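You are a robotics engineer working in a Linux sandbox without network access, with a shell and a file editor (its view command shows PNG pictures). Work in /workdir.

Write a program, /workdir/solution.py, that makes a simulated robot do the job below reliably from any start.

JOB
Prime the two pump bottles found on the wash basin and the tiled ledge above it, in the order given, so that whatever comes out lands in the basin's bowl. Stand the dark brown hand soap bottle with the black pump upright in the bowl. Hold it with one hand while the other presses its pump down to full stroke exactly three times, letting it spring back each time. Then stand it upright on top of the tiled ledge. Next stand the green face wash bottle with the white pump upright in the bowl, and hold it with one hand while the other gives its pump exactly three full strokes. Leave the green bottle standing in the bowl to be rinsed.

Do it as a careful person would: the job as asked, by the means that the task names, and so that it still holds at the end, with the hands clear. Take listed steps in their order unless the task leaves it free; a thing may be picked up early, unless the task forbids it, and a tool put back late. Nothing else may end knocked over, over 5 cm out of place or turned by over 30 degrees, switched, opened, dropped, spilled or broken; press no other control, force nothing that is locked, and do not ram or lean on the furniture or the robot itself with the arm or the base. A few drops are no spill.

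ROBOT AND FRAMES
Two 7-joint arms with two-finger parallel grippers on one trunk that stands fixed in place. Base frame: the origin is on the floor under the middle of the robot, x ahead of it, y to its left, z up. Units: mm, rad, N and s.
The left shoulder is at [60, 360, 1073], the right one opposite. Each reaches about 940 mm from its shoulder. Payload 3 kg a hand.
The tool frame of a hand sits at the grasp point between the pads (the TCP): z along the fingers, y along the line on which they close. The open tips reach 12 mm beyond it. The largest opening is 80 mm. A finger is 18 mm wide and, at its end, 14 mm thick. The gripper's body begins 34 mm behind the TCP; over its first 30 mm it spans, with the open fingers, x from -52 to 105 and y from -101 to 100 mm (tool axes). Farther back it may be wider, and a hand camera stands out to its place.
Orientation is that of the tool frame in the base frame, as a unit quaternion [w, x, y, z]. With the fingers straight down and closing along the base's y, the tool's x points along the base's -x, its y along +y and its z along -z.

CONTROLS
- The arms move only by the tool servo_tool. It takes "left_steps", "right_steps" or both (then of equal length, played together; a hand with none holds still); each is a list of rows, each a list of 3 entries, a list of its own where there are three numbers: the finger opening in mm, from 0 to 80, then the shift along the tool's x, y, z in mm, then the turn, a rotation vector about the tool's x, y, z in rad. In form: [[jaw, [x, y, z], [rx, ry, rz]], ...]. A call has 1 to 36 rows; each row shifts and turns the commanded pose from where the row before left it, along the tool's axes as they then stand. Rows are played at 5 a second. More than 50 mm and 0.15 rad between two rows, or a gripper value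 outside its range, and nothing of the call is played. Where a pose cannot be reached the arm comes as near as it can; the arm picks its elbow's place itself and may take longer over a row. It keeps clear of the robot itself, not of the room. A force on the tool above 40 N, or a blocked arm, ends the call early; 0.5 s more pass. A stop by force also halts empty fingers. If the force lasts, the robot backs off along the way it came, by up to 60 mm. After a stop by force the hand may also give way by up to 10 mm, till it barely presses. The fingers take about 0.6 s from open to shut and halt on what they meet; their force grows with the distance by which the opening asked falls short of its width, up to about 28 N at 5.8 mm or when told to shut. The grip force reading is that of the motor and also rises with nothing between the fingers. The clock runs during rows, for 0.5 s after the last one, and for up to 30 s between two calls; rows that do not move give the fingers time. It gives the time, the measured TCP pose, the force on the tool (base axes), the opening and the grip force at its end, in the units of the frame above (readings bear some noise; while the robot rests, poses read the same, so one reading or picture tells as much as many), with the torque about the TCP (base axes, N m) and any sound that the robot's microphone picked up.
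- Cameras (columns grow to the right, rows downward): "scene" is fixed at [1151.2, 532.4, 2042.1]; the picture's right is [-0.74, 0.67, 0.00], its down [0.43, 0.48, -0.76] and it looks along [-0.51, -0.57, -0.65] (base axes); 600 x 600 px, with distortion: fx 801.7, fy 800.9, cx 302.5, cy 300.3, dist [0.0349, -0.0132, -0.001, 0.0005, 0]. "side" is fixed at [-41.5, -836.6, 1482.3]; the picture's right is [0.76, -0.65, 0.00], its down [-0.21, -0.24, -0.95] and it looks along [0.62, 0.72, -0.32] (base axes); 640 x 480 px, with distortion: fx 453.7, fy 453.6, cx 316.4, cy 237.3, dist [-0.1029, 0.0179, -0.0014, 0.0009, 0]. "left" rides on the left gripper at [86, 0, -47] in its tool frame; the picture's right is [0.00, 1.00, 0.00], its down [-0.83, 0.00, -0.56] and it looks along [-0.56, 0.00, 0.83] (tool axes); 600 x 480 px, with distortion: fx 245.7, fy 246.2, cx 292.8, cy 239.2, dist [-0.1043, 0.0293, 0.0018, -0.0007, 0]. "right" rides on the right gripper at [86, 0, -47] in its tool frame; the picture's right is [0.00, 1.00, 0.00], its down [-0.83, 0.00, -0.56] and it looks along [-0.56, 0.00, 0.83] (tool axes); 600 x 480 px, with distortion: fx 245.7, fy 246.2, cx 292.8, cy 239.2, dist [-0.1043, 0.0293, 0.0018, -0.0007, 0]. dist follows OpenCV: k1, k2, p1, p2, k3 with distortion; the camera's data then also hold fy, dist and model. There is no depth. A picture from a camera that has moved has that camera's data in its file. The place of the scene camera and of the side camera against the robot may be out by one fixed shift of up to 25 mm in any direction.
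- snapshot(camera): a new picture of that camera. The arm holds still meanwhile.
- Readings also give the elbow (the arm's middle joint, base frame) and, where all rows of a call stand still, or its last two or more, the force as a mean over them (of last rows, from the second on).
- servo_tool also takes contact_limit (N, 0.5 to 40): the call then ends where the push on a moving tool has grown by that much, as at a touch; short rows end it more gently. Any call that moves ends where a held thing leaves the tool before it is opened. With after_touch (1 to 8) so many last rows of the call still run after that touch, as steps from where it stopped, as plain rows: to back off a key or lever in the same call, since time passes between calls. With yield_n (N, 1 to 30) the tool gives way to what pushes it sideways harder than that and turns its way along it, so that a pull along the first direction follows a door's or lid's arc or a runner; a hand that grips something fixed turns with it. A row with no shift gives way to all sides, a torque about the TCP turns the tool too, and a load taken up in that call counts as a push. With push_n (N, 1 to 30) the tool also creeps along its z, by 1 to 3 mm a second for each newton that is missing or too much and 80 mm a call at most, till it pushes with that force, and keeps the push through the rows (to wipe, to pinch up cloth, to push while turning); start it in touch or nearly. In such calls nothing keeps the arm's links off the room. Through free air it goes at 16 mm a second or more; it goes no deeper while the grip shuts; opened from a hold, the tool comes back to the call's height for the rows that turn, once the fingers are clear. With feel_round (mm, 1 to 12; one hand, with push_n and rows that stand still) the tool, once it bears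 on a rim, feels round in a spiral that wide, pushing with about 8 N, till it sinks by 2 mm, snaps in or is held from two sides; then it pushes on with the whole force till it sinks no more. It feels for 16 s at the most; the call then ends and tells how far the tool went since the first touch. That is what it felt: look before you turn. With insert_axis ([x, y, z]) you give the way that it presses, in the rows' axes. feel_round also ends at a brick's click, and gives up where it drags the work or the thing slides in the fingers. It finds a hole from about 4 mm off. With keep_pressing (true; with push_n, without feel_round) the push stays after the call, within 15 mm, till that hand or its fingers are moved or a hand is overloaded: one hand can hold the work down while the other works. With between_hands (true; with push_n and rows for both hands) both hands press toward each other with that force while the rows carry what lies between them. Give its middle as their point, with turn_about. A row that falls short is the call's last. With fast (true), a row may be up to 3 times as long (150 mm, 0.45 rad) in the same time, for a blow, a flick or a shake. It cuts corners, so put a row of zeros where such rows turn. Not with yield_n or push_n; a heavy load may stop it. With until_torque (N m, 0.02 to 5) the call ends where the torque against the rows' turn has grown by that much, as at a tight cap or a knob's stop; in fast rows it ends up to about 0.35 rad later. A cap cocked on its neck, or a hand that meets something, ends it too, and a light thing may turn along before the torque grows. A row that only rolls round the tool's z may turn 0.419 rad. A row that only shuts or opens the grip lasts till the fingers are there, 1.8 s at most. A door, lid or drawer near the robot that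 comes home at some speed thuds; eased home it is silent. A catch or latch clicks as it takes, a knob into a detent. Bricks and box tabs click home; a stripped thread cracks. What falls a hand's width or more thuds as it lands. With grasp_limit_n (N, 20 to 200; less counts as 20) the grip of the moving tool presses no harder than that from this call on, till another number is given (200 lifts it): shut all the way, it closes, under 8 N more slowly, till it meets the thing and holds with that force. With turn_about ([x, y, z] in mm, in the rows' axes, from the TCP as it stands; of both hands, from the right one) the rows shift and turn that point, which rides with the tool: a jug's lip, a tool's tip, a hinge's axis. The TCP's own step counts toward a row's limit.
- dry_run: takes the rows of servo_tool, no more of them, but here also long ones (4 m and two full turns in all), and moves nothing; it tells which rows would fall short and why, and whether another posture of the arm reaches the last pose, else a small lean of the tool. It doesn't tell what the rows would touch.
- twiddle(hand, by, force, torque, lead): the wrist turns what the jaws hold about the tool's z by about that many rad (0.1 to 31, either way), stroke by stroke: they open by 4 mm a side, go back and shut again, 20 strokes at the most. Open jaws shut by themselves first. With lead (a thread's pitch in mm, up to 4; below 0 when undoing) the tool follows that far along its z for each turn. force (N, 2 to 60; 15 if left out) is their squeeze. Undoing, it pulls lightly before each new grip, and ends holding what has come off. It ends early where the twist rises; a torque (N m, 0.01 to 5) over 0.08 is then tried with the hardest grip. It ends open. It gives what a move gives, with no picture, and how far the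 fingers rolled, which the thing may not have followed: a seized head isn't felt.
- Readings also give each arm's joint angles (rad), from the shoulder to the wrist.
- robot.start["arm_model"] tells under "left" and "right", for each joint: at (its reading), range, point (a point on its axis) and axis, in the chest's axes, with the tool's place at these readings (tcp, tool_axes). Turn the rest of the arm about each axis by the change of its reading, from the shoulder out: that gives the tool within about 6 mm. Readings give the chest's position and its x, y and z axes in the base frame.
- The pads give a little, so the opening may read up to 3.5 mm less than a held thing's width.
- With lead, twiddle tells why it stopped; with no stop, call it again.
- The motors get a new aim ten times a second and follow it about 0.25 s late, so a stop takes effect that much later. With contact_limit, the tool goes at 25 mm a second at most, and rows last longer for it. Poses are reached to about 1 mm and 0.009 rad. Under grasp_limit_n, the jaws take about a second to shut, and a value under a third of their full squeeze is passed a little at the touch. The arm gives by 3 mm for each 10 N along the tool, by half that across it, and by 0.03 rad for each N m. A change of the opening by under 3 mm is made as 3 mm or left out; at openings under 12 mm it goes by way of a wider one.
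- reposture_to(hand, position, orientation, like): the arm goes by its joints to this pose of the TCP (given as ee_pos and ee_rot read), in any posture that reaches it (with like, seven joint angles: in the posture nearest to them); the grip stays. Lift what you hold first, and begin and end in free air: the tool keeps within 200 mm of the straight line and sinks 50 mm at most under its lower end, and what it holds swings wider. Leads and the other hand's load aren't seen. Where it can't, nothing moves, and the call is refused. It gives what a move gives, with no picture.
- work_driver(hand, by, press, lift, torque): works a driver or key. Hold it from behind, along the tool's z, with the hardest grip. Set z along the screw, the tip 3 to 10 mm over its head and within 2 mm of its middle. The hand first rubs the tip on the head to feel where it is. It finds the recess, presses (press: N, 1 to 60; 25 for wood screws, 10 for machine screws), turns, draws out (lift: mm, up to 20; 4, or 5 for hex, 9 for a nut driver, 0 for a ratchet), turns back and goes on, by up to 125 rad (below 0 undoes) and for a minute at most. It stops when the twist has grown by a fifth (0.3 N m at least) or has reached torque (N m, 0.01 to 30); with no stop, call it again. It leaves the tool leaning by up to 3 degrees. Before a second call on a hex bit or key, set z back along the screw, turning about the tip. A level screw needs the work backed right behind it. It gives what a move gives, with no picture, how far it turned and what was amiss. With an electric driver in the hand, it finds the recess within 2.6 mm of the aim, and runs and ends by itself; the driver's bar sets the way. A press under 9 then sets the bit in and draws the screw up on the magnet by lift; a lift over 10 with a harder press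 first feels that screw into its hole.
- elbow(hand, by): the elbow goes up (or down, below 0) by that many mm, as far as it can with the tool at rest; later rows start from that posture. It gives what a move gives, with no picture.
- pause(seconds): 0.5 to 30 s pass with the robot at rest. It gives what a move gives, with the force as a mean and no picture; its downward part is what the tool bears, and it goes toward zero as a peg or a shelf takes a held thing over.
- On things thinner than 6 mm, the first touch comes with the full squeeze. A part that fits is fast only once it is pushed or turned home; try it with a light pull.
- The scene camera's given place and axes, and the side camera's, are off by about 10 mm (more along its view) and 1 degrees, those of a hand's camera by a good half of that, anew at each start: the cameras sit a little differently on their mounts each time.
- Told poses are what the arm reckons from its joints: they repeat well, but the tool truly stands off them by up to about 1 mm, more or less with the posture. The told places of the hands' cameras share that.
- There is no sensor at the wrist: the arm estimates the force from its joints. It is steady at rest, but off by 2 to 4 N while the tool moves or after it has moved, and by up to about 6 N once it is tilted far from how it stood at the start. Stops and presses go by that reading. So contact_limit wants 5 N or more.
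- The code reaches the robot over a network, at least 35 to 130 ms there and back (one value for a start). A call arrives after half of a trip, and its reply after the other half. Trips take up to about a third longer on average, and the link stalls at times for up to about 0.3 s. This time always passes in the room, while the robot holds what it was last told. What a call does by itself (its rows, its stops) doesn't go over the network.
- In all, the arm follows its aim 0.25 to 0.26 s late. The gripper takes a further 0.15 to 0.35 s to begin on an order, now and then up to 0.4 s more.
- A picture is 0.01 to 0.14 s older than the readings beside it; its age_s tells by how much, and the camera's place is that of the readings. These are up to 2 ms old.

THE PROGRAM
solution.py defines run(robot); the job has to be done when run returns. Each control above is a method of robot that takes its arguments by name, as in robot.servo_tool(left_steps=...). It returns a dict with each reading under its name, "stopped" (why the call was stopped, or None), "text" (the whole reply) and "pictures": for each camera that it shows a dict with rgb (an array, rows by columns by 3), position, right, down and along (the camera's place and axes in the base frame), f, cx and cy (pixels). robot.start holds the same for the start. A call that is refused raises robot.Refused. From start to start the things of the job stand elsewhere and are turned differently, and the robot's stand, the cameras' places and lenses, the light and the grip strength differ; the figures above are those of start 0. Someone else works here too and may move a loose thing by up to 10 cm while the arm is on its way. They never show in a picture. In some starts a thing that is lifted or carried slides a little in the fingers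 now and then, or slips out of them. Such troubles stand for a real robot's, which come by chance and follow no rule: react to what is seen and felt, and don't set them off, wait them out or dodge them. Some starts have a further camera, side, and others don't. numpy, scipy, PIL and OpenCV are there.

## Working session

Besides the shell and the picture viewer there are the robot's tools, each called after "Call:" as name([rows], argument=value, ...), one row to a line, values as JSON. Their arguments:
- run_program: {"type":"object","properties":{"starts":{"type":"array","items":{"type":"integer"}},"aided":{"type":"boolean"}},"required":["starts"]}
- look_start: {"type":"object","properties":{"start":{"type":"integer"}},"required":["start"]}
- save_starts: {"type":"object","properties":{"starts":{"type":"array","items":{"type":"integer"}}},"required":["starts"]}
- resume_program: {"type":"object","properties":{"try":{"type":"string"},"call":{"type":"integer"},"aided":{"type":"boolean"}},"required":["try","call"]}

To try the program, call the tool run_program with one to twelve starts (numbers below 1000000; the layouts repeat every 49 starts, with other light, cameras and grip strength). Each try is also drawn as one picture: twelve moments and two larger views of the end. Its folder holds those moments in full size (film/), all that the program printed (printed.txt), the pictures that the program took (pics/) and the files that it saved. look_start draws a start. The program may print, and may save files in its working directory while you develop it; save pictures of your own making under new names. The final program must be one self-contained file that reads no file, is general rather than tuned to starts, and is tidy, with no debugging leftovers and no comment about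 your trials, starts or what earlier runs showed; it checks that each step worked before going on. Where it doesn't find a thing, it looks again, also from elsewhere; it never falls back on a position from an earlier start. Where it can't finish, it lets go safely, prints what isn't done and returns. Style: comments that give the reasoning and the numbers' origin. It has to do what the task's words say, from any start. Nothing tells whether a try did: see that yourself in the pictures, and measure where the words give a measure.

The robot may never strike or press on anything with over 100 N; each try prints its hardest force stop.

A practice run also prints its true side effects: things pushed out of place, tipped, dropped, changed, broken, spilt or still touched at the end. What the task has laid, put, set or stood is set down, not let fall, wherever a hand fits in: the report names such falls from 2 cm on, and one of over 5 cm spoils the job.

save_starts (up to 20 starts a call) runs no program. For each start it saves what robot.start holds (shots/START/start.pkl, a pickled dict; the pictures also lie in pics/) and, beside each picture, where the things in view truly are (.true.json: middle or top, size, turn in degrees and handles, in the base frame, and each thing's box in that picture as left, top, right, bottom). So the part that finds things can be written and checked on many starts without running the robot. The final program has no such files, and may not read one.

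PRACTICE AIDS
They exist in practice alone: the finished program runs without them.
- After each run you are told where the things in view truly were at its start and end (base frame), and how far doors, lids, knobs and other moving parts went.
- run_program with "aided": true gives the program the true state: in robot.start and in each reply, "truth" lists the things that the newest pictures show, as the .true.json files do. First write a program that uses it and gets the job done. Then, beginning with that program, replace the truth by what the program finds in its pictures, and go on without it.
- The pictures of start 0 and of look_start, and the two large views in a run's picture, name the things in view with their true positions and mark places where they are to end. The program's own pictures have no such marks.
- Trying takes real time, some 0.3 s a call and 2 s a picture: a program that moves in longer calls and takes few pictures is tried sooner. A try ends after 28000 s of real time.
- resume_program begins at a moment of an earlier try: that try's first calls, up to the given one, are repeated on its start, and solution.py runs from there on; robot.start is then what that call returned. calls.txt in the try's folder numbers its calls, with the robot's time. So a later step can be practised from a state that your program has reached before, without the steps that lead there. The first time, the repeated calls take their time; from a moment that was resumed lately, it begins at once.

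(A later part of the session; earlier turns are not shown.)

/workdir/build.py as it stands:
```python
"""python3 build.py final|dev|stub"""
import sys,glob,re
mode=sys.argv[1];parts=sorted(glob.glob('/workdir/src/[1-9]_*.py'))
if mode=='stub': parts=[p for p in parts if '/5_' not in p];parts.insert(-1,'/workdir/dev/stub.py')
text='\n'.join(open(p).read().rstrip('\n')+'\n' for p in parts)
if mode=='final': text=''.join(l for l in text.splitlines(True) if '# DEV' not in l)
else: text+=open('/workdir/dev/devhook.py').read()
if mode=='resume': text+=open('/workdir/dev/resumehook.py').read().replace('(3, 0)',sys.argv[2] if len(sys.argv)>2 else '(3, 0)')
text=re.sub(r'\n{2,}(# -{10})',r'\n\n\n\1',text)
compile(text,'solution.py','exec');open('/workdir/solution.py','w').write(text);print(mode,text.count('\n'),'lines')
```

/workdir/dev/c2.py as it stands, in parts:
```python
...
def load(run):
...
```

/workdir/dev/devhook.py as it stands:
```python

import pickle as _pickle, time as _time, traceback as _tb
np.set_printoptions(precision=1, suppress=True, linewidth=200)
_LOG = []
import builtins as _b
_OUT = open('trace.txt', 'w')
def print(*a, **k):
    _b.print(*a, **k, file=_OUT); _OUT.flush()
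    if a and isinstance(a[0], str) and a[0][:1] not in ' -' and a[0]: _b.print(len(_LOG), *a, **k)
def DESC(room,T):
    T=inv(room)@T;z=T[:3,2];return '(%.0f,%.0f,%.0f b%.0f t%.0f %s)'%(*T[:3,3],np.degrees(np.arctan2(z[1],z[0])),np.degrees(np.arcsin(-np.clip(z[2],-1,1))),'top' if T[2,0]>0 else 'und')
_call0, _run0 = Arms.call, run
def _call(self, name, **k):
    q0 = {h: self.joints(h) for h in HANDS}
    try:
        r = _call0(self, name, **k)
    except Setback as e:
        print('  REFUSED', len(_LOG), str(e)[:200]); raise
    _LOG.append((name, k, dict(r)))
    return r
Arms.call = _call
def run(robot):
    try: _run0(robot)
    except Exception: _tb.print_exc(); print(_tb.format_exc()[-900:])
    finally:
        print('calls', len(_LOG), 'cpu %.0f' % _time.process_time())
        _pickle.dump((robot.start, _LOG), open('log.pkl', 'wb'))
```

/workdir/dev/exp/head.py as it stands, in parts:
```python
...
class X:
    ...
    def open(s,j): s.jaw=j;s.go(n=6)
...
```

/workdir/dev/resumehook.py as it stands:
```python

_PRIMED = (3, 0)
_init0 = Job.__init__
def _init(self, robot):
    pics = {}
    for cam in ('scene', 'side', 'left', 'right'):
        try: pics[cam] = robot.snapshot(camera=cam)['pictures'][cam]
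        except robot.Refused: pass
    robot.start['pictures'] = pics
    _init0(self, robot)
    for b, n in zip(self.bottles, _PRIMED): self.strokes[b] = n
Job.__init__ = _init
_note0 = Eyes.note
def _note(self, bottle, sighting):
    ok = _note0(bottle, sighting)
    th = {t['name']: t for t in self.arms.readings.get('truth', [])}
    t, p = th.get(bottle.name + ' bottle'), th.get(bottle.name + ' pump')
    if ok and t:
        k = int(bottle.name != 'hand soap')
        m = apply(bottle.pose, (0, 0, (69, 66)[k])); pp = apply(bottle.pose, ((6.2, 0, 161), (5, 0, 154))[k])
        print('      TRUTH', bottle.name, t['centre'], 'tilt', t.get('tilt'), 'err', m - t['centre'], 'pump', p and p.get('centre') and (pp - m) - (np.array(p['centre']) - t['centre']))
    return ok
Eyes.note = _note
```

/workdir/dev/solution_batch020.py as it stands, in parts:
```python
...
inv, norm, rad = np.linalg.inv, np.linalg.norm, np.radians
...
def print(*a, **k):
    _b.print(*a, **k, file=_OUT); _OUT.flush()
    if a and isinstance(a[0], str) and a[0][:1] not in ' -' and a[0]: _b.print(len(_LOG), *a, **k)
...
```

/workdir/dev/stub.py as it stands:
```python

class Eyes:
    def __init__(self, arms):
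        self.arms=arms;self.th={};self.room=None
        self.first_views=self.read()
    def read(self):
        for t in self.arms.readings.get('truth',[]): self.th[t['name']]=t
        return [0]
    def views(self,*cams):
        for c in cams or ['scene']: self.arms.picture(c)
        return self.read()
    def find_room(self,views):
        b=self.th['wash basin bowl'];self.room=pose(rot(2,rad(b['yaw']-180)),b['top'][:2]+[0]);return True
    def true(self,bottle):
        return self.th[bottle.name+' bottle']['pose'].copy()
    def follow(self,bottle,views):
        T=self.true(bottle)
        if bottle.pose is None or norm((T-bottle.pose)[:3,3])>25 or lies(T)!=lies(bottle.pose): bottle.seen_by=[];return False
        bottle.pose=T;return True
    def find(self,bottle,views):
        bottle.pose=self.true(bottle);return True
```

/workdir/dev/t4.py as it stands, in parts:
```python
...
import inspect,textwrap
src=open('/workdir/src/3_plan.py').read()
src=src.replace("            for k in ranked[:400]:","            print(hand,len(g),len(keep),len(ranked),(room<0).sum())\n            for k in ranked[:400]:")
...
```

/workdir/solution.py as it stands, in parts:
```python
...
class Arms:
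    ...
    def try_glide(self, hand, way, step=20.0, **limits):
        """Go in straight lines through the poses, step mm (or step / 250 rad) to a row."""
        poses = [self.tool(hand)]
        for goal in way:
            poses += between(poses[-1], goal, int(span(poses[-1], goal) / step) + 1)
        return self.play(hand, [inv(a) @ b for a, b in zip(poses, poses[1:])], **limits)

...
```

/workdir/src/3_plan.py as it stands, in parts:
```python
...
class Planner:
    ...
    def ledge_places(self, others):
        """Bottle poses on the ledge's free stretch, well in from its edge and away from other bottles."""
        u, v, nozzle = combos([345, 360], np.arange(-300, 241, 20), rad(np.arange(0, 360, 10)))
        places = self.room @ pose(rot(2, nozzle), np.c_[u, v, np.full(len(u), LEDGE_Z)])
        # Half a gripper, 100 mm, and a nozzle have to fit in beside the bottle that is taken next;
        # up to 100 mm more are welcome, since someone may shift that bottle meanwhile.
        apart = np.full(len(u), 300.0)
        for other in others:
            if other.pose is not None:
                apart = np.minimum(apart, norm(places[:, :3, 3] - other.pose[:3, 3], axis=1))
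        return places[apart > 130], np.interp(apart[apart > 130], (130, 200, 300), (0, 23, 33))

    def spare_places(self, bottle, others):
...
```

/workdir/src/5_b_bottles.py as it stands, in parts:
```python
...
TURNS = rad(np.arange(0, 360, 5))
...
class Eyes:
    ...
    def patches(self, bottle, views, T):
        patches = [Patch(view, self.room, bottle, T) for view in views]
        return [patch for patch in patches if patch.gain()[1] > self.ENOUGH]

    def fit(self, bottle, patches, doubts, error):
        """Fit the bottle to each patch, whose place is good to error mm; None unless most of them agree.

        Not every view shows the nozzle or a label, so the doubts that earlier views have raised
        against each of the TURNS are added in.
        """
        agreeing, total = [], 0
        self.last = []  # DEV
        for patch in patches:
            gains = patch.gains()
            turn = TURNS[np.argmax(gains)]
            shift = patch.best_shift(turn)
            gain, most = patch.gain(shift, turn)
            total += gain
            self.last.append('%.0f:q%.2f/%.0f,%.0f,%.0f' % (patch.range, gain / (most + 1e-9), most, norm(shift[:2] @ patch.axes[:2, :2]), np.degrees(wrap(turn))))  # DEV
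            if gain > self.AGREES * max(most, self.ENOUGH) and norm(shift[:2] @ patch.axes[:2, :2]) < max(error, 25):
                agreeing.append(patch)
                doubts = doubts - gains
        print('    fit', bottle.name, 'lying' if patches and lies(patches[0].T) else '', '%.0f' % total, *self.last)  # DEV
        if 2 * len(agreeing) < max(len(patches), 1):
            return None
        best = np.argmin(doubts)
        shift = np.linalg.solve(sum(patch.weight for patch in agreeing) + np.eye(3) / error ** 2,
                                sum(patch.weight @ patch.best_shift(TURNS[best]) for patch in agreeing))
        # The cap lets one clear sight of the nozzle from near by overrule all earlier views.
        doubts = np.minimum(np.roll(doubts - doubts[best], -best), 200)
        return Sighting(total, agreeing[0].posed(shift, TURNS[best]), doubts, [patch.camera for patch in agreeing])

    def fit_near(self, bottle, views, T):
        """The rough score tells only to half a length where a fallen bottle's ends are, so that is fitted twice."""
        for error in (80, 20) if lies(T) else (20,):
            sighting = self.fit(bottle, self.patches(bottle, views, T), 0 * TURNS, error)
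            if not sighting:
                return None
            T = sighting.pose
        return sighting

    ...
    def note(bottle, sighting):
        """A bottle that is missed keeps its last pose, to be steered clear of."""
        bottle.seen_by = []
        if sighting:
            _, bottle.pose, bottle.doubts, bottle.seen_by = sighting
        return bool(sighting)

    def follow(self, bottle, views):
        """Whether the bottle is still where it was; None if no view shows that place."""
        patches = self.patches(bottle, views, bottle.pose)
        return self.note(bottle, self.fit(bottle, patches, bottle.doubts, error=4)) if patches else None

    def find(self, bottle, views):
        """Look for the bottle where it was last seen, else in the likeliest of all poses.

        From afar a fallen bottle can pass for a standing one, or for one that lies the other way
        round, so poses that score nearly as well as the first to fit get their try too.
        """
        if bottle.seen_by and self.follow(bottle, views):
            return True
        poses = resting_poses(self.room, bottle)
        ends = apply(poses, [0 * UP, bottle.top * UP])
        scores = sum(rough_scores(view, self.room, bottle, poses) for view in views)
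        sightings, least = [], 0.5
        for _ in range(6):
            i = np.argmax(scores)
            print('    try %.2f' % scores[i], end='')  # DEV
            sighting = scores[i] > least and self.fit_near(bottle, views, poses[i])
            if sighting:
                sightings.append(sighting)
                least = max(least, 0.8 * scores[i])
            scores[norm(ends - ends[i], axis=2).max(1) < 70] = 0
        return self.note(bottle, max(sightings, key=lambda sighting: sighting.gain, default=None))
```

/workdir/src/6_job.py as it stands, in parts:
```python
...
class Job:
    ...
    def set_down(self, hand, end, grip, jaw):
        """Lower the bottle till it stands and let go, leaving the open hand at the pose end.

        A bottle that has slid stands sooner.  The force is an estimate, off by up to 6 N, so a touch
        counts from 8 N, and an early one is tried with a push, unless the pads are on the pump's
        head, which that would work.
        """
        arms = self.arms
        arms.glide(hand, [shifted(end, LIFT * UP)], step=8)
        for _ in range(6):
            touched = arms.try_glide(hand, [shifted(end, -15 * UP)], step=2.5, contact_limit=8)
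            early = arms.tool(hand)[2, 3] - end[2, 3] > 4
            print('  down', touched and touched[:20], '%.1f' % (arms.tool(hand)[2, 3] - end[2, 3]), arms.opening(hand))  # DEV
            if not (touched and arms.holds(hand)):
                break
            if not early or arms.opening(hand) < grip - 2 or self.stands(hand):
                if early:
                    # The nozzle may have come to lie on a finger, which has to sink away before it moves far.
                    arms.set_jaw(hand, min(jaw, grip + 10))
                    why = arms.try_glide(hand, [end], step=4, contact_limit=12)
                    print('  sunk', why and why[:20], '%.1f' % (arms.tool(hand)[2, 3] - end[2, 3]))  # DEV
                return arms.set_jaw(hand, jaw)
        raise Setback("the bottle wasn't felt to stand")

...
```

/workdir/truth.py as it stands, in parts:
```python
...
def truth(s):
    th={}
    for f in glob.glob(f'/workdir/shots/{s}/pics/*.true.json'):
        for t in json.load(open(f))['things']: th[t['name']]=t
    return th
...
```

View /workdir/view/a.png

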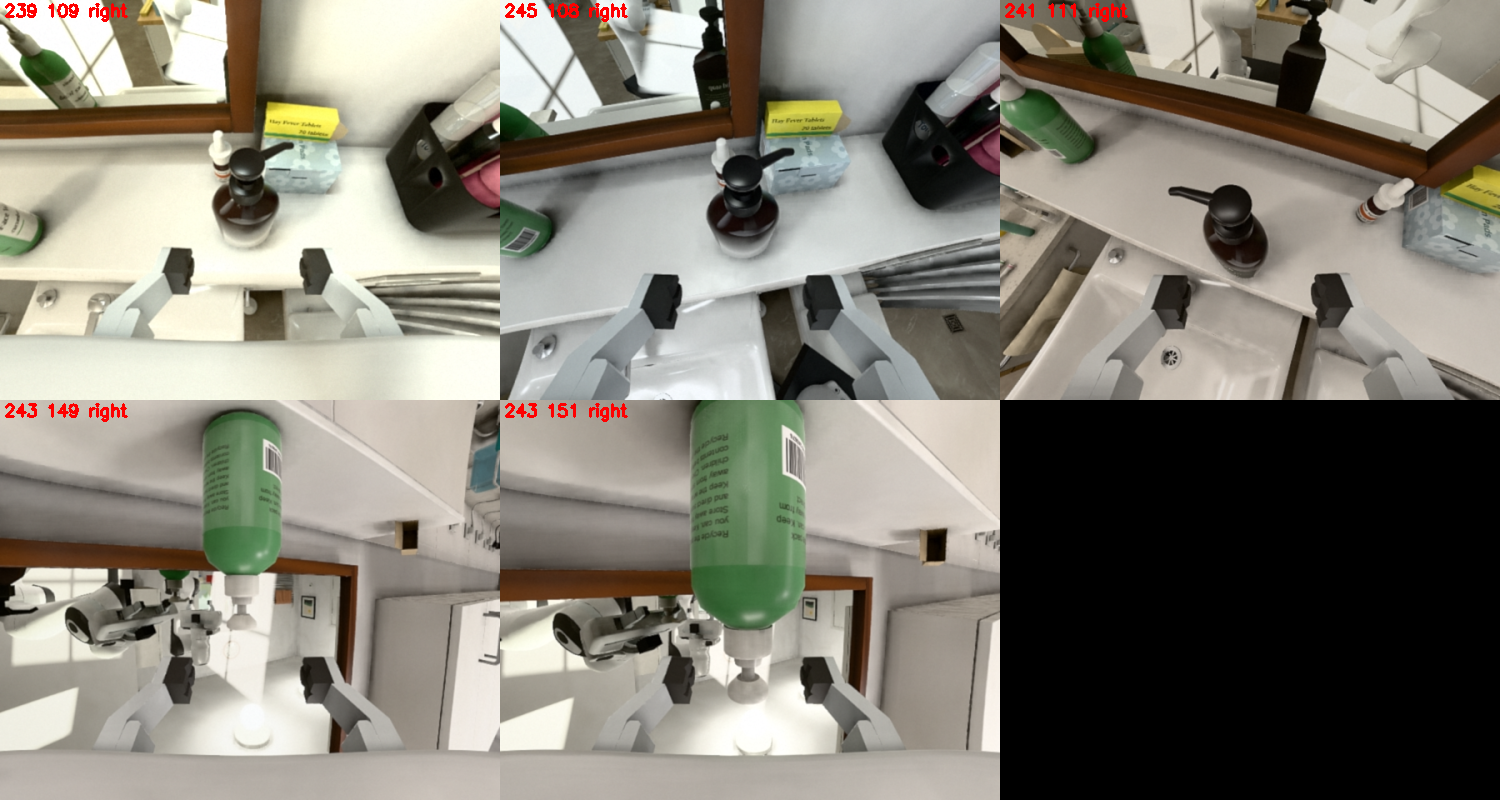

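```bash
cd /workdir && cat truth.py && python3 - <<'EOF'
import glob,re,pickle,numpy as np,sys
sys.path.insert(0,'/workdir')
from truth import truth
out=[]
for r in sorted(glob.glob('runs/016*')+glob.glob('runs/019*')+glob.glob('runs/020*')+glob.glob('runs/024*')):
    s=int(r.split('start')[1]);th=truth(s%49);st,log=pickle.load(open(r+'/log.pkl','rb'))
    grips=[];prev={'left':80,'right':80}
    for n,k,q in log:
        if n!='servo_tool': continue
        h='left' if 'left_steps' in k else 'right';j=k[h+'_steps'][0][0]
        if j==0 and prev[h]>0 and q[h+'_opening']>15: grips.append(np.array(q[h+'_ee_pos']))
        prev[h]=j
    soap=grips[0];green=[g for g in grips if g[2]>1200 and np.linalg.norm(g[:2]-th['face wash bottle']['centre'][:2])<125]
    out.append((s,round(np.linalg.norm(soap[:2]-th['hand soap bottle']['centre'][:2])),green and round(np.linalg.norm(green[0][:2]-th['face wash bottle']['centre'][:2]))))
print(out)
EOF
grep -h Setback runs/0{14,16,19,20,24}*/trace.txt | sed 's/.*Setback/Setback/; s/[0-9]\+/N/g' | sort | uniq -c
```

```text
import json,pickle,glob,os,numpy as np
def truth(s):
    th={}
    for f in glob.glob(f'/workdir/shots/{s}/pics/*.true.json'):
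        for t in json.load(open(f))['things']: th[t['name']]=t
    return th
def room(th):
    b=th['wash basin bowl'];a=np.radians(b['yaw']-180)
    R=np.array([[np.cos(a),-np.sin(a),0],[np.sin(a),np.cos(a),0],[0,0,1]]);o=np.array([b['top'][0],b['top'][1],0.])
    return R,o,b['yaw']-180
def start(s): return pickle.load(open(f'/workdir/shots/{s}/start.pkl','rb'))
[(200, 5, 4), (203, 0, 2), (204, 1, 5), (205, 2, 4), (206, 3, 2), (207, 2, 2), (208, 1, 2), (209, 7, 5), (210, 4, 3), (211, 1, 7), (212, 3, 3), (213, 2, 2), (214, 3, 2), (215, 0, []), (216, 2, 3), (217, 0, 3), (218, 2, 7), (219, 2, 3), (220, 3, 4), (221, 1, 2), (222, 4, 3), (223, 1, 3), (224, 2, 3), (225, 2, 3), (215, 4, 2), (226, 4, 5), (227, 3, 3), (228, 2, 1), (229, 1, 2), (230, 1, 3), (231, 2, 4), (232, 3, 4), (233, 6, 4), (234, 2, 1), (235, 1, 3), (236, 1, 4), (237, 6, 3), (238, 4, 4), (239, 2, 1), (240, 2, 3), (241, 0, 2), (242, 1, 3), (243, 1, 2), (244, 5, 3), (245, 1, 1), (246, 2, 1), (247, 4, 4), (248, 2, 5)]
     19 Setback: no way was found to take the hand soap bottle
      1 Setback: the face wash bottle doesn't stand as it seemed to
      1 Setback: the face wash bottle isn't as it seemed from afar
      2 Setback: the face wash bottle slid in the fingers
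      1 Setback: the hand soap bottle doesn't stand as it seemed to
      3 Setback: the hand soap bottle doesn't stand where it was put
      1 Setback: the hand soap bottle isn't as it seemed from afar
      5 Setback: the hand soap bottle slid in the fingers
      7 Setback: the left arm strays from the posture that was foreseen
      2 Setback: the left hand stayed N mm short: stopped in row N (left hand): the held thing left the tool; the commanded pose is now the measured one
      1 Setback: the right arm strays from the posture that was foreseen
      1 Setback: the right hand stayed N mm short: stopped in row N (right hand): the held thing left the tool; the commanded pose is now the measured onegrep: runs/014*/trace.txt: No such file or directory
```

```bash
cd /workdir && rm -rf dev/src_v5 && cp -r src dev/src_v5 && python3 - <<'EOF'
def sub(p,old,new):
    t=open(p).read();assert t.count(old)==1,(p,old);open(p,'w').write(t.replace(old,new))
sub('src/5_b_bottles.py','''        From afar a fallen bottle can pass for a standing one, or for one that lies the other way
        round, so poses that score nearly as well as the first to fit get their try too.
''','''        From afar a fallen bottle can pass for a standing one, or for one that lies the other way
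        round, so poses that score nearly as well as the first to fit get their try too.  So does
        the last pose of a bottle that was missed there, since a glare can mislead a single view.
''')
sub('src/5_b_bottles.py','''        sightings, least = [], 0.5
''','''        sightings, least = [], 0.5
        if bottle.pose is not None:
            sightings.append(self.fit_near(bottle, views, bottle.pose))
''')
sub('src/5_b_bottles.py','''        return self.note(bottle, max(sightings, key=lambda sighting: sighting.gain, default=None))
''','''        return self.note(bottle, max(filter(None, sightings), key=lambda sighting: sighting.gain, default=None))
''')
sub('src/3_plan.py','''        return places[apart > 130], np.interp(apart[apart > 130], (130, 200, 300), (0, 23, 33))
''','''        # A bottle that hangs askew comes to stand up to 30 mm off, so the row farther from the edge
        # is the better one, but not in front of the things at the ledge's right end.
        merits = np.interp(apart, (130, 200, 300), (0, 23, 33)) + 6 * ((u > 350) == (v > -190))
        return places[apart > 130], merits[apart > 130]
''')
EOF
python3 build.py dev; sed -n 1,200p dev/fake.py
```

```text
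dev 1663 lines
"""kinematic stand-in for the robot: python3 dev/fake.py [-v] [-r] starts..."""
import sys,io,contextlib,time,os;sys.path[:0]=['/workdir','/workdir/dev']
import glob
parts=[p for p in sorted(glob.glob('/workdir/src/[1-9]_*.py')) if '/5_' not in p];parts.insert(-1,'/workdir/dev/stub.py')
for p in parts: exec(compile(open(p).read(),p,'exec'))
exec(open('/workdir/dev/devhook.py').read().split('_call0')[0]);print=_b.print
from truth import truth,start
NAMES=(('hand soap',-152),('face wash',-90))
class Fake:
    class Refused(Exception): pass
    def __init__(s,n,rand=False,slip=False):
        s.th=truth(n%49);st=start(n%49);s.rng=np.random.default_rng(n);s.t=0;s.calls=0
        b=s.th['wash basin bowl'];s.room=pose(rot(2,rad(b['yaw']-180)),b['top'][:2]+[0]);s.B=the_bottles()
        for b,(nm,a) in zip(s.B,NAMES):
            t=s.th[nm+' bottle'];b.pose=pose(rot(2,rad(t['yaw']+a)),t['centre'][:2]+[t['foot_top_z'][0]]);b.n=0;b.down=False
        if rand:
            U=s.rng.uniform
            s.B[0].pose=s.room@pose(rot(2,U(-4,4)),(U(195,255),U(-255,-50) if U()<.85 else U(80,190),DECK_Z));s.B[1].pose=s.room@pose(rot(2,U(-4,4)),(U(317,420),U(-230,240),LEDGE_Z))
        s.q={h:np.array(st[h+'_joint angles']) for h in HANDS};s.cmd={h:tool_pose(h,s.q[h]) for h in HANDS};s.open={h:80. for h in HANDS};s.held={h:None for h in HANDS};s.F={h:0 for h in HANDS}
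        s.slip=int(s.rng.integers(0,3)) if slip else -1;s.grips=0;s.heldcalls=0;s.worst=(99,);s.start=s.reply()
    def reply(s,stopped=None):
        r=dict(t=round(s.t,1),stopped=stopped,pictures={})
        for h in HANDS:
            T=tool_pose(h,s.q[h]);x,y,z,w=Rotation.from_matrix(T[:3,:3]).as_quat()
            r.update({h+'_ee_pos':T[:3,3]+s.rng.normal(0,.3,3),h+'_ee_rot':[w,x,y,z],h+'_joint angles':s.q[h],h+'_opening':round(s.open[h],1),h+'_grasp_force':30*(s.held[h] is not None),h+'_wrist_force':np.array([0,0,s.F[h]])+s.rng.normal(0,.7,3)})
        r['truth']=[s.th['wash basin bowl']]
        for b,(nm,a) in zip(s.B,NAMES):
            r['truth']+=[dict(name=nm+' bottle',centre=list(b.pose[:3,3]),yaw=np.degrees(heading(b.pose))-a,pose=b.pose,tilt=0,foot_top_z=[b.pose[2,3]]),dict(name=nm+' pump',now=11*b.down)]
        return r
    def snapshot(s,camera): r=s.reply();r['pictures'][camera]=None;return r
    def pause(s,seconds): s.t+=seconds;return s.reply()
    def ground(s,p):
        u,v,z=apply(inv(s.room),p);return LEDGE_Z if u>290 else DECK_Z if u>160 else BOWL_Z
    def servo_tool(s,contact_limit=None,**k):
        s.calls+=1;(key,rows),=k.items();h=key[:-6];s.t+=.7;stop=None;track=[];drift=s.rng.normal(0,.03)
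        assert 1<=len(rows)<=36
        for j,d,r in rows:
            assert norm(d)<=50 and norm(r)<=.15 and 0<=j<=80
            s.t+=.2;s.cmd[h]=s.cmd[h]@pose(Rotation.from_rotvec(r).as_matrix(),d);T=s.cmd[h];s.F[h]=0
            if s.held[h] and j>s.open[h]+3: b=s.held[h][0];s.held[h]=None;b.pose=pose(rot(2,heading(b.pose)),(*b.pose[:2,3],s.ground(b.pose[:3,3])))
            if not s.held[h]:
                for b in s.B:
                    p=apply(inv(b.pose),apply(T,(0,0,3)))
                    if j==0 and s.open[h]>30 and norm(p[:2])<8 and 60<p[2]<140: s.held[h]=(b,inv(T)@b.pose);s.open[h]=2*b.collar[2] if p[2]>110 else 2*b.half_axes[0 if lies(b.pose) else 1];s.lifted=b.pose.copy()
                if not s.held[h]: s.open[h]=j
            if s.held[h] and s.slip>=0 and s.lifted is not None and norm((s.held[h][0].pose-s.lifted)[:3,3])>100:
                s.lifted=None;s.slip-=1
                if s.slip<0:
                    b=s.held[h][0];s.held[h]=None;s.open[h]=0;U=s.rng.uniform
                    while True:
                        spin=-b.long_axis+s.rng.choice([-1,1])*np.pi/2 if b.half_axes[0]!=b.half_axes[1] else s.rng.choice([-1,1])*U(.9,np.pi)
                        P=pose(aimed(U(-4,4),0,spin),(U(-70,70),U(-115,115),BOWL_Z+b.half_axes[1]))@pose(p=(0,0,-60))
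                        e=apply(P,[(0,0,0),(0,0,100),(0,0,b.top)])
                        if (np.abs(e[:2,0])<85).all() and (np.abs(e[:2,1])<130).all() and abs(e[2,0])<115 and abs(e[2,1])<175: break
                    b.pose=s.room@P;s.fell=(b.name[:4],np.round(e[0,:2]),np.round(e[2,:2]));s.cmd[h]=tool_pose(h,s.q[h]);return s.reply('the held thing left the tool')
            if s.held[h]:
                b,g=s.held[h];foot=(T@g)[:3,3];pen=s.ground(foot)-foot[2]
                if pen>0 and pen<60:
                    T=shifted(T,pen*UP);s.F[h]=pen/.2
                b.pose=T@g
            elif s.open[h]<5:
                for b in s.B:
                    low=moved(T,hand_balls(0)[-16:]);low=low[np.argmin(low[:,2]-low[:,3])];p=apply(inv(b.pose),low[:3]-low[3]*UP)
                    if norm(p[:2])<16 and p[2]<b.top:
                        pen=b.top-11-p[2];s.F[h]=max(pen/.3,min((b.top-p[2])/.3,15));T=shifted(T,s.F[h]*.3*UP)
                        if pen>4.5 and not b.down: b.down=True;b.n+=1
                    elif norm(p[:2])<16: b.down=False
            Tm=MIRROR@T@MIRROR if h=='left' else T;q=s.q[h][None]
            q0=q
            for G in between(frames('right',q)[:,8],Tm[None],2)+[Tm[None]]:
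                X,J=jacobian(q);q=q+least_change(J,np.c_[(G[:,:3,3]-X[:,:3,3])/300,turn_between(X,G)])
            n=np.linalg.svd(J[0].T)[2][-1];q=q+n*np.sign(n[0])*drift*norm(q-q0)*(3 if abs(q[0,1])<.25 else .7)
            if joint_room(q)[0]<-.0 : stop='joint end';print('  JOINT END',q);s.cmd[h]=tool_pose(h,s.q[h]);break
            s.q[h]=q[0];track.append(q[0])
            if contact_limit and s.F[h]>contact_limit or s.F[h]>40: stop='the force on the tool changed';s.cmd[h]=T;s.F[h]=0;break
        if track:
            ob=Obstacles(s.room);Q=np.array(track);g=ob.whole_gap(h,Q,s.open[h]).min()
            for b in s.B:
                if not any(x and x[0] is b for x in s.held.values()): g=min(g,Obstacles(pose(p=(5000,0,0)),moved(b.pose,b.balls)).whole_gap(h,Q,s.open[h]).min())
            g=min(g,ball_gap(robot_balls(h,Q,s.open[h])[:,:-16],robot_balls(OTHER[h],s.q[OTHER[h]],s.open[OTHER[h]])[0]).min())
            s.worst=min(s.worst,(round(float(g),1),s.calls))
        return s.reply(stop)
if __name__=='__main__':
  for n in [int(a) for a in sys.argv[1:] if a[0]!='-']:
    f=Fake(n,'-r' in sys.argv,'-s' in sys.argv);t=time.time();out=io.StringIO()
    with contextlib.redirect_stdout(sys.stdout if '-v' in sys.argv else out): run(f)
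    o=out.getvalue();ok=[b.n for b in f.B]==[3,3] and f.B[0].pose[2,3]==LEDGE_Z and f.B[1].pose[2,3]==BOWL_Z
    print(n,'OK' if ok else 'FAIL','t%.0f cpu%.0f calls%d'%(f.t,time.time()-t,f.calls),'gap',f.worst,getattr(f,'fell',''),' '.join(__import__('re').findall(r' m(-?\d+) ',o)),'off',max(__import__('re').findall(r'off (\S+)',o)+['0']),[l.strip()[:70] for l in o.splitlines() if l[:3] in('Set','Not','Giv') or 'SPARE' in l or 'END' in l],flush=True)
```

```bash
cd /workdir && export OMP_NUM_THREADS=1; (python3 dev/fake.py $(seq 0 2 48) > /tmp/sw_a.txt 2>&1 &) ; python3 dev/fake.py $(seq 1 2 47) > /tmp/sw_b.txt 2>&1; while pgrep -f dev/fake.py >/dev/null; do sleep 5; done; cat /tmp/sw_a.txt /tmp/sw_b.txt | sort -n | cut -c1-190
```

```text
Still running in the background as job /tmp/bash_jobs.1000/43977da6376f (pid 9783).
```

```bash
cd /workdir; pgrep -af "fake.py" | cut -c1-150; cat /tmp/sw_a.txt /tmp/sw_b.txt | sort -n | cut -c1-190
```

```text
0 OK t300 cpu64 calls125 gap (8.1, 80)  129 139 116 122 127 off 0.08 []
1 OK t294 cpu53 calls125 gap (10.5, 12)  123 135 114 99 134 off 0.07 []
2 OK t302 cpu60 calls125 gap (9.8, 63)  109 143 120 119 134 off 0.09 []
3 OK t293 cpu65 calls126 gap (4.7, 12)  118 142 131 125 142 off 0.13 []
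4 OK t299 cpu45 calls126 gap (4.8, 71)  101 140 123 121 136 off 0.10 []
5 OK t397 cpu109 calls161 gap (3.2, 12)  54 101 102 140 129 125 140 off 0.10 ['SPARE', 'SPARE']
6 OK t327 cpu61 calls125 gap (6.2, 80)  126 143 129 85 136 off 0.13 []
7 OK t296 cpu56 calls124 gap (5.8, 62)  119 135 105 111 139 off 0.05 []
8 OK t302 cpu62 calls126 gap (6.7, 88)  127 142 130 123 140 off 0.11 []
9 OK t301 cpu49 calls123 gap (5.9, 12)  106 138 115 112 131 off 0.07 []
10 OK t299 cpu58 calls124 gap (8.3, 79)  117 135 122 114 136 off 0.28 []
11 OK t307 cpu60 calls125 gap (3.6, 62)  123 143 123 110 141 off 0.17 []
12 OK t305 cpu62 calls127 gap (9.1, 81)  121 140 116 126 132 off 0.07 []
13 OK t309 cpu63 calls124 gap (3.8, 20)  78 142 104 102 141 off 0.12 []
14 OK t330 cpu78 calls132 gap (8.2, 80)  126 141 123 121 140 135 off 0.06 ['Setback: the right arm strays from the posture that was foreseen']
15 OK t313 cpu56 calls130 gap (4.8, 93)  120 142 127 106 147 off 0.23 []
16 OK t307 cpu54 calls126 gap (5.8, 63)  114 136 127 124 134 off 0.10 []
17 OK t296 cpu57 calls125 gap (7.8, 80)  122 135 114 126 134 off 0.10 []
18 OK t309 cpu56 calls124 gap (5.6, 12)  114 144 129 120 141 off 0.11 []
19 OK t305 cpu66 calls124 gap (5.2, 12)  115 143 115 124 135 off 0.16 []
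20 OK t291 cpu57 calls125 gap (11.1, 12)  104 133 114 116 132 off 0.12 []
21 OK t307 cpu72 calls125 gap (5.3, 81)  123 139 131 119 141 off 0.06 []
22 OK t315 cpu69 calls126 gap (6.9, 81)  125 144 131 94 140 off 0.08 []
23 OK t348 cpu91 calls142 gap (5.0, 97)  109 141 127 87 115 134 off 0.11 []
24 OK t300 cpu60 calls128 gap (7.5, 64)  125 135 129 115 127 off 0.11 ['Setback: the left arm strays from the posture that was foreseen']
25 OK t307 cpu67 calls127 gap (3.2, 12)  71 132 130 124 146 off 0.05 []
26 OK t303 cpu43 calls127 gap (8.7, 82)  108 144 127 110 138 off 0.15 []
27 OK t308 cpu68 calls123 gap (8.3, 80)  130 143 121 122 137 off 0.12 []
28 OK t359 cpu78 calls142 gap (7.5, 81)  113 126 132 129 113 134 off 0.08 ['SPARE']
29 OK t302 cpu62 calls125 gap (6.2, 12)  121 141 129 123 137 off 0.10 []
30 OK t353 cpu78 calls145 gap (5.3, 12)  111 118 136 108 124 135 off 0.08 ['SPARE']
31 OK t300 cpu61 calls123 gap (8.6, 12)  118 136 122 126 131 off 0.09 []
32 OK t293 cpu59 calls125 gap (5.1, 12)  95 143 126 112 141 off 0.23 []
33 OK t294 cpu55 calls124 gap (6.0, 61)  122 135 124 111 130 off 0.20 []
34 OK t311 cpu66 calls125 gap (5.6, 62)  119 136 123 129 141 off 0.08 []
35 OK t314 cpu76 calls127 gap (5.4, 88)  117 142 131 120 140 off 0.16 []
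36 OK t306 cpu53 calls127 gap (5.9, 64)  125 138 126 118 134 off 0.10 []
37 OK t303 cpu69 calls126 gap (3.2, 12)  85 142 130 128 145 off 0.08 []
38 OK t305 cpu70 calls123 gap (8.5, 12)  122 145 124 128 143 off 0.23 []
39 OK t302 cpu57 calls127 gap (5.7, 63)  127 142 127 122 137 off 0.11 []
40 OK t317 cpu70 calls125 gap (10.2, 61)  124 142 129 124 138 off 0.09 []
41 OK t302 cpu55 calls126 gap (7.7, 63)  126 134 129 121 134 off 0.20 []
42 OK t390 cpu75 calls162 gap (7.0, 81)  126 139 129 114 127 136 136 off 0.06 ['SPARE', 'Setback: the right arm strays from the posture that was foreseen']
```

```bash
cd /workdir && while pgrep -f "python3.13 dev/fake.py" >/dev/null; do sleep 5; done; cat /tmp/sw_a.txt /tmp/sw_b.txt | sort -n | tail -6 | cut -c1-170; grep -c OK /tmp/sw_a.txt /tmp/sw_b.txt
```

```text
43 OK t301 cpu68 calls123 gap (9.0, 12)  128 146 123 129 143 off 0.07 []
44 OK t311 cpu64 calls125 gap (5.5, 63)  121 137 126 124 138 off 0.35 []
45 OK t298 cpu68 calls125 gap (9.6, 80)  127 146 129 126 139 off 0.21 []
46 OK t314 cpu51 calls127 gap (5.5, 12)  90 134 114 116 134 off 0.06 []
47 OK t300 cpu56 calls127 gap (5.5, 64)  120 135 116 104 132 off 0.07 []
48 OK t344 cpu59 calls142 gap (4.3, 11)  90 131 133 123 112 139 off 0.07 ['Setback: the right arm strays from the posture that was foreseen']
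/tmp/sw_a.txt:25
/tmp/sw_b.txt:24
```

```bash
cd /workdir && python3 build.py final && grep -n "DEV\|DESC\|pickle\|open(\|truth\|print(" solution.py; awk 'length>120' solution.py | wc -l; grep -n -i "trial\|earlier run\|start [0-9]\|practice\|batch" solution.py; python3 - <<'EOF'
import ast,re
src=open('/workdir/solution.py').read();t=ast.parse(src)
names=[n.name for n in ast.walk(t) if isinstance(n,(ast.FunctionDef,ast.ClassDef))]+[x.id for n in ast.walk(t) if isinstance(n,ast.Assign) for tg in n.targets for x in ast.walk(tg) if isinstance(x,ast.Name)]+[x.attr for n in ast.walk(t) if isinstance(n,ast.Assign) for tg in n.targets for x in ast.walk(tg) if isinstance(x,ast.Attribute)]
print('used once:',sorted({n for n in names if len(re.findall(r'\b'+n+r'\b',src))<2}))
# locals assigned but never read
for f in ast.walk(t):
    if isinstance(f,ast.FunctionDef):
        st={x.id for x in ast.walk(f) if isinstance(x,ast.Name) and isinstance(x.ctx,ast.Store)};ld={x.id for x in ast.walk(f) if isinstance(x,ast.Name) and isinstance(x.ctx,ast.Load)}
        args={a.arg for a in f.args.args}
        u=(st|args)-ld-{'_','self'}
        if u: print(f.name,u)
EOF
cp solution.py dev/final_v6.py
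```

```text
final 1617 lines
1600:                print(f"Setback: {setback}")
1610:        print(f"Giving up: {reason}.")
1615:        print(f"Not done: {name}.")
1617:        print(f"The {bottle.name} bottle wasn't seen at the end.")
0
386:        """Least gap for each set of balls (n, a, 4); in batches, which keeps the arrays small."""
used once: ['run']
fit {'bottle'}
set_down {'why'}
```

```bash
cd /workdir && python3 - <<'EOF'
def sub(p,old,new):
    t=open(p).read();assert t.count(old)==1,(p,old);open(p,'w').write(t.replace(old,new))
p='src/5_b_bottles.py'
sub(p,'def fit(self, bottle, patches, doubts, error):','def fit(self, patches, doubts, error):')
sub(p,"print('    fit', bottle.name, 'lying'","print('    fit', patches and patches[0].looks.colour.__name__, 'lying'")
sub(p,'self.fit(bottle, self.patches(bottle, views, T), 0 * TURNS, error)','self.fit(self.patches(bottle, views, T), 0 * TURNS, error)')
sub(p,'self.fit(bottle, patches, bottle.doubts, error=4)','self.fit(patches, bottle.doubts, error=4)')
p='src/6_job.py'
sub(p,'why = arms.try_glide(hand, [end], step=4, contact_limit=12)','arms.try_glide(hand, [end], step=4, contact_limit=12)')
sub(p,"print('  sunk', why and why[:20], ","print('  sunk', ")
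EOF
grep -n "\.fit(" src/*.py; python3 build.py dev && python3 build.py final && cp solution.py dev/final_v6.py
```

```text
src/5_b_bottles.py:224:            sighting = self.fit(self.patches(bottle, views, T), 0 * TURNS, error)
src/5_b_bottles.py:241:        return self.note(bottle, self.fit(patches, bottle.doubts, error=4)) if patches else None
dev 1663 lines
final 1617 lines
```

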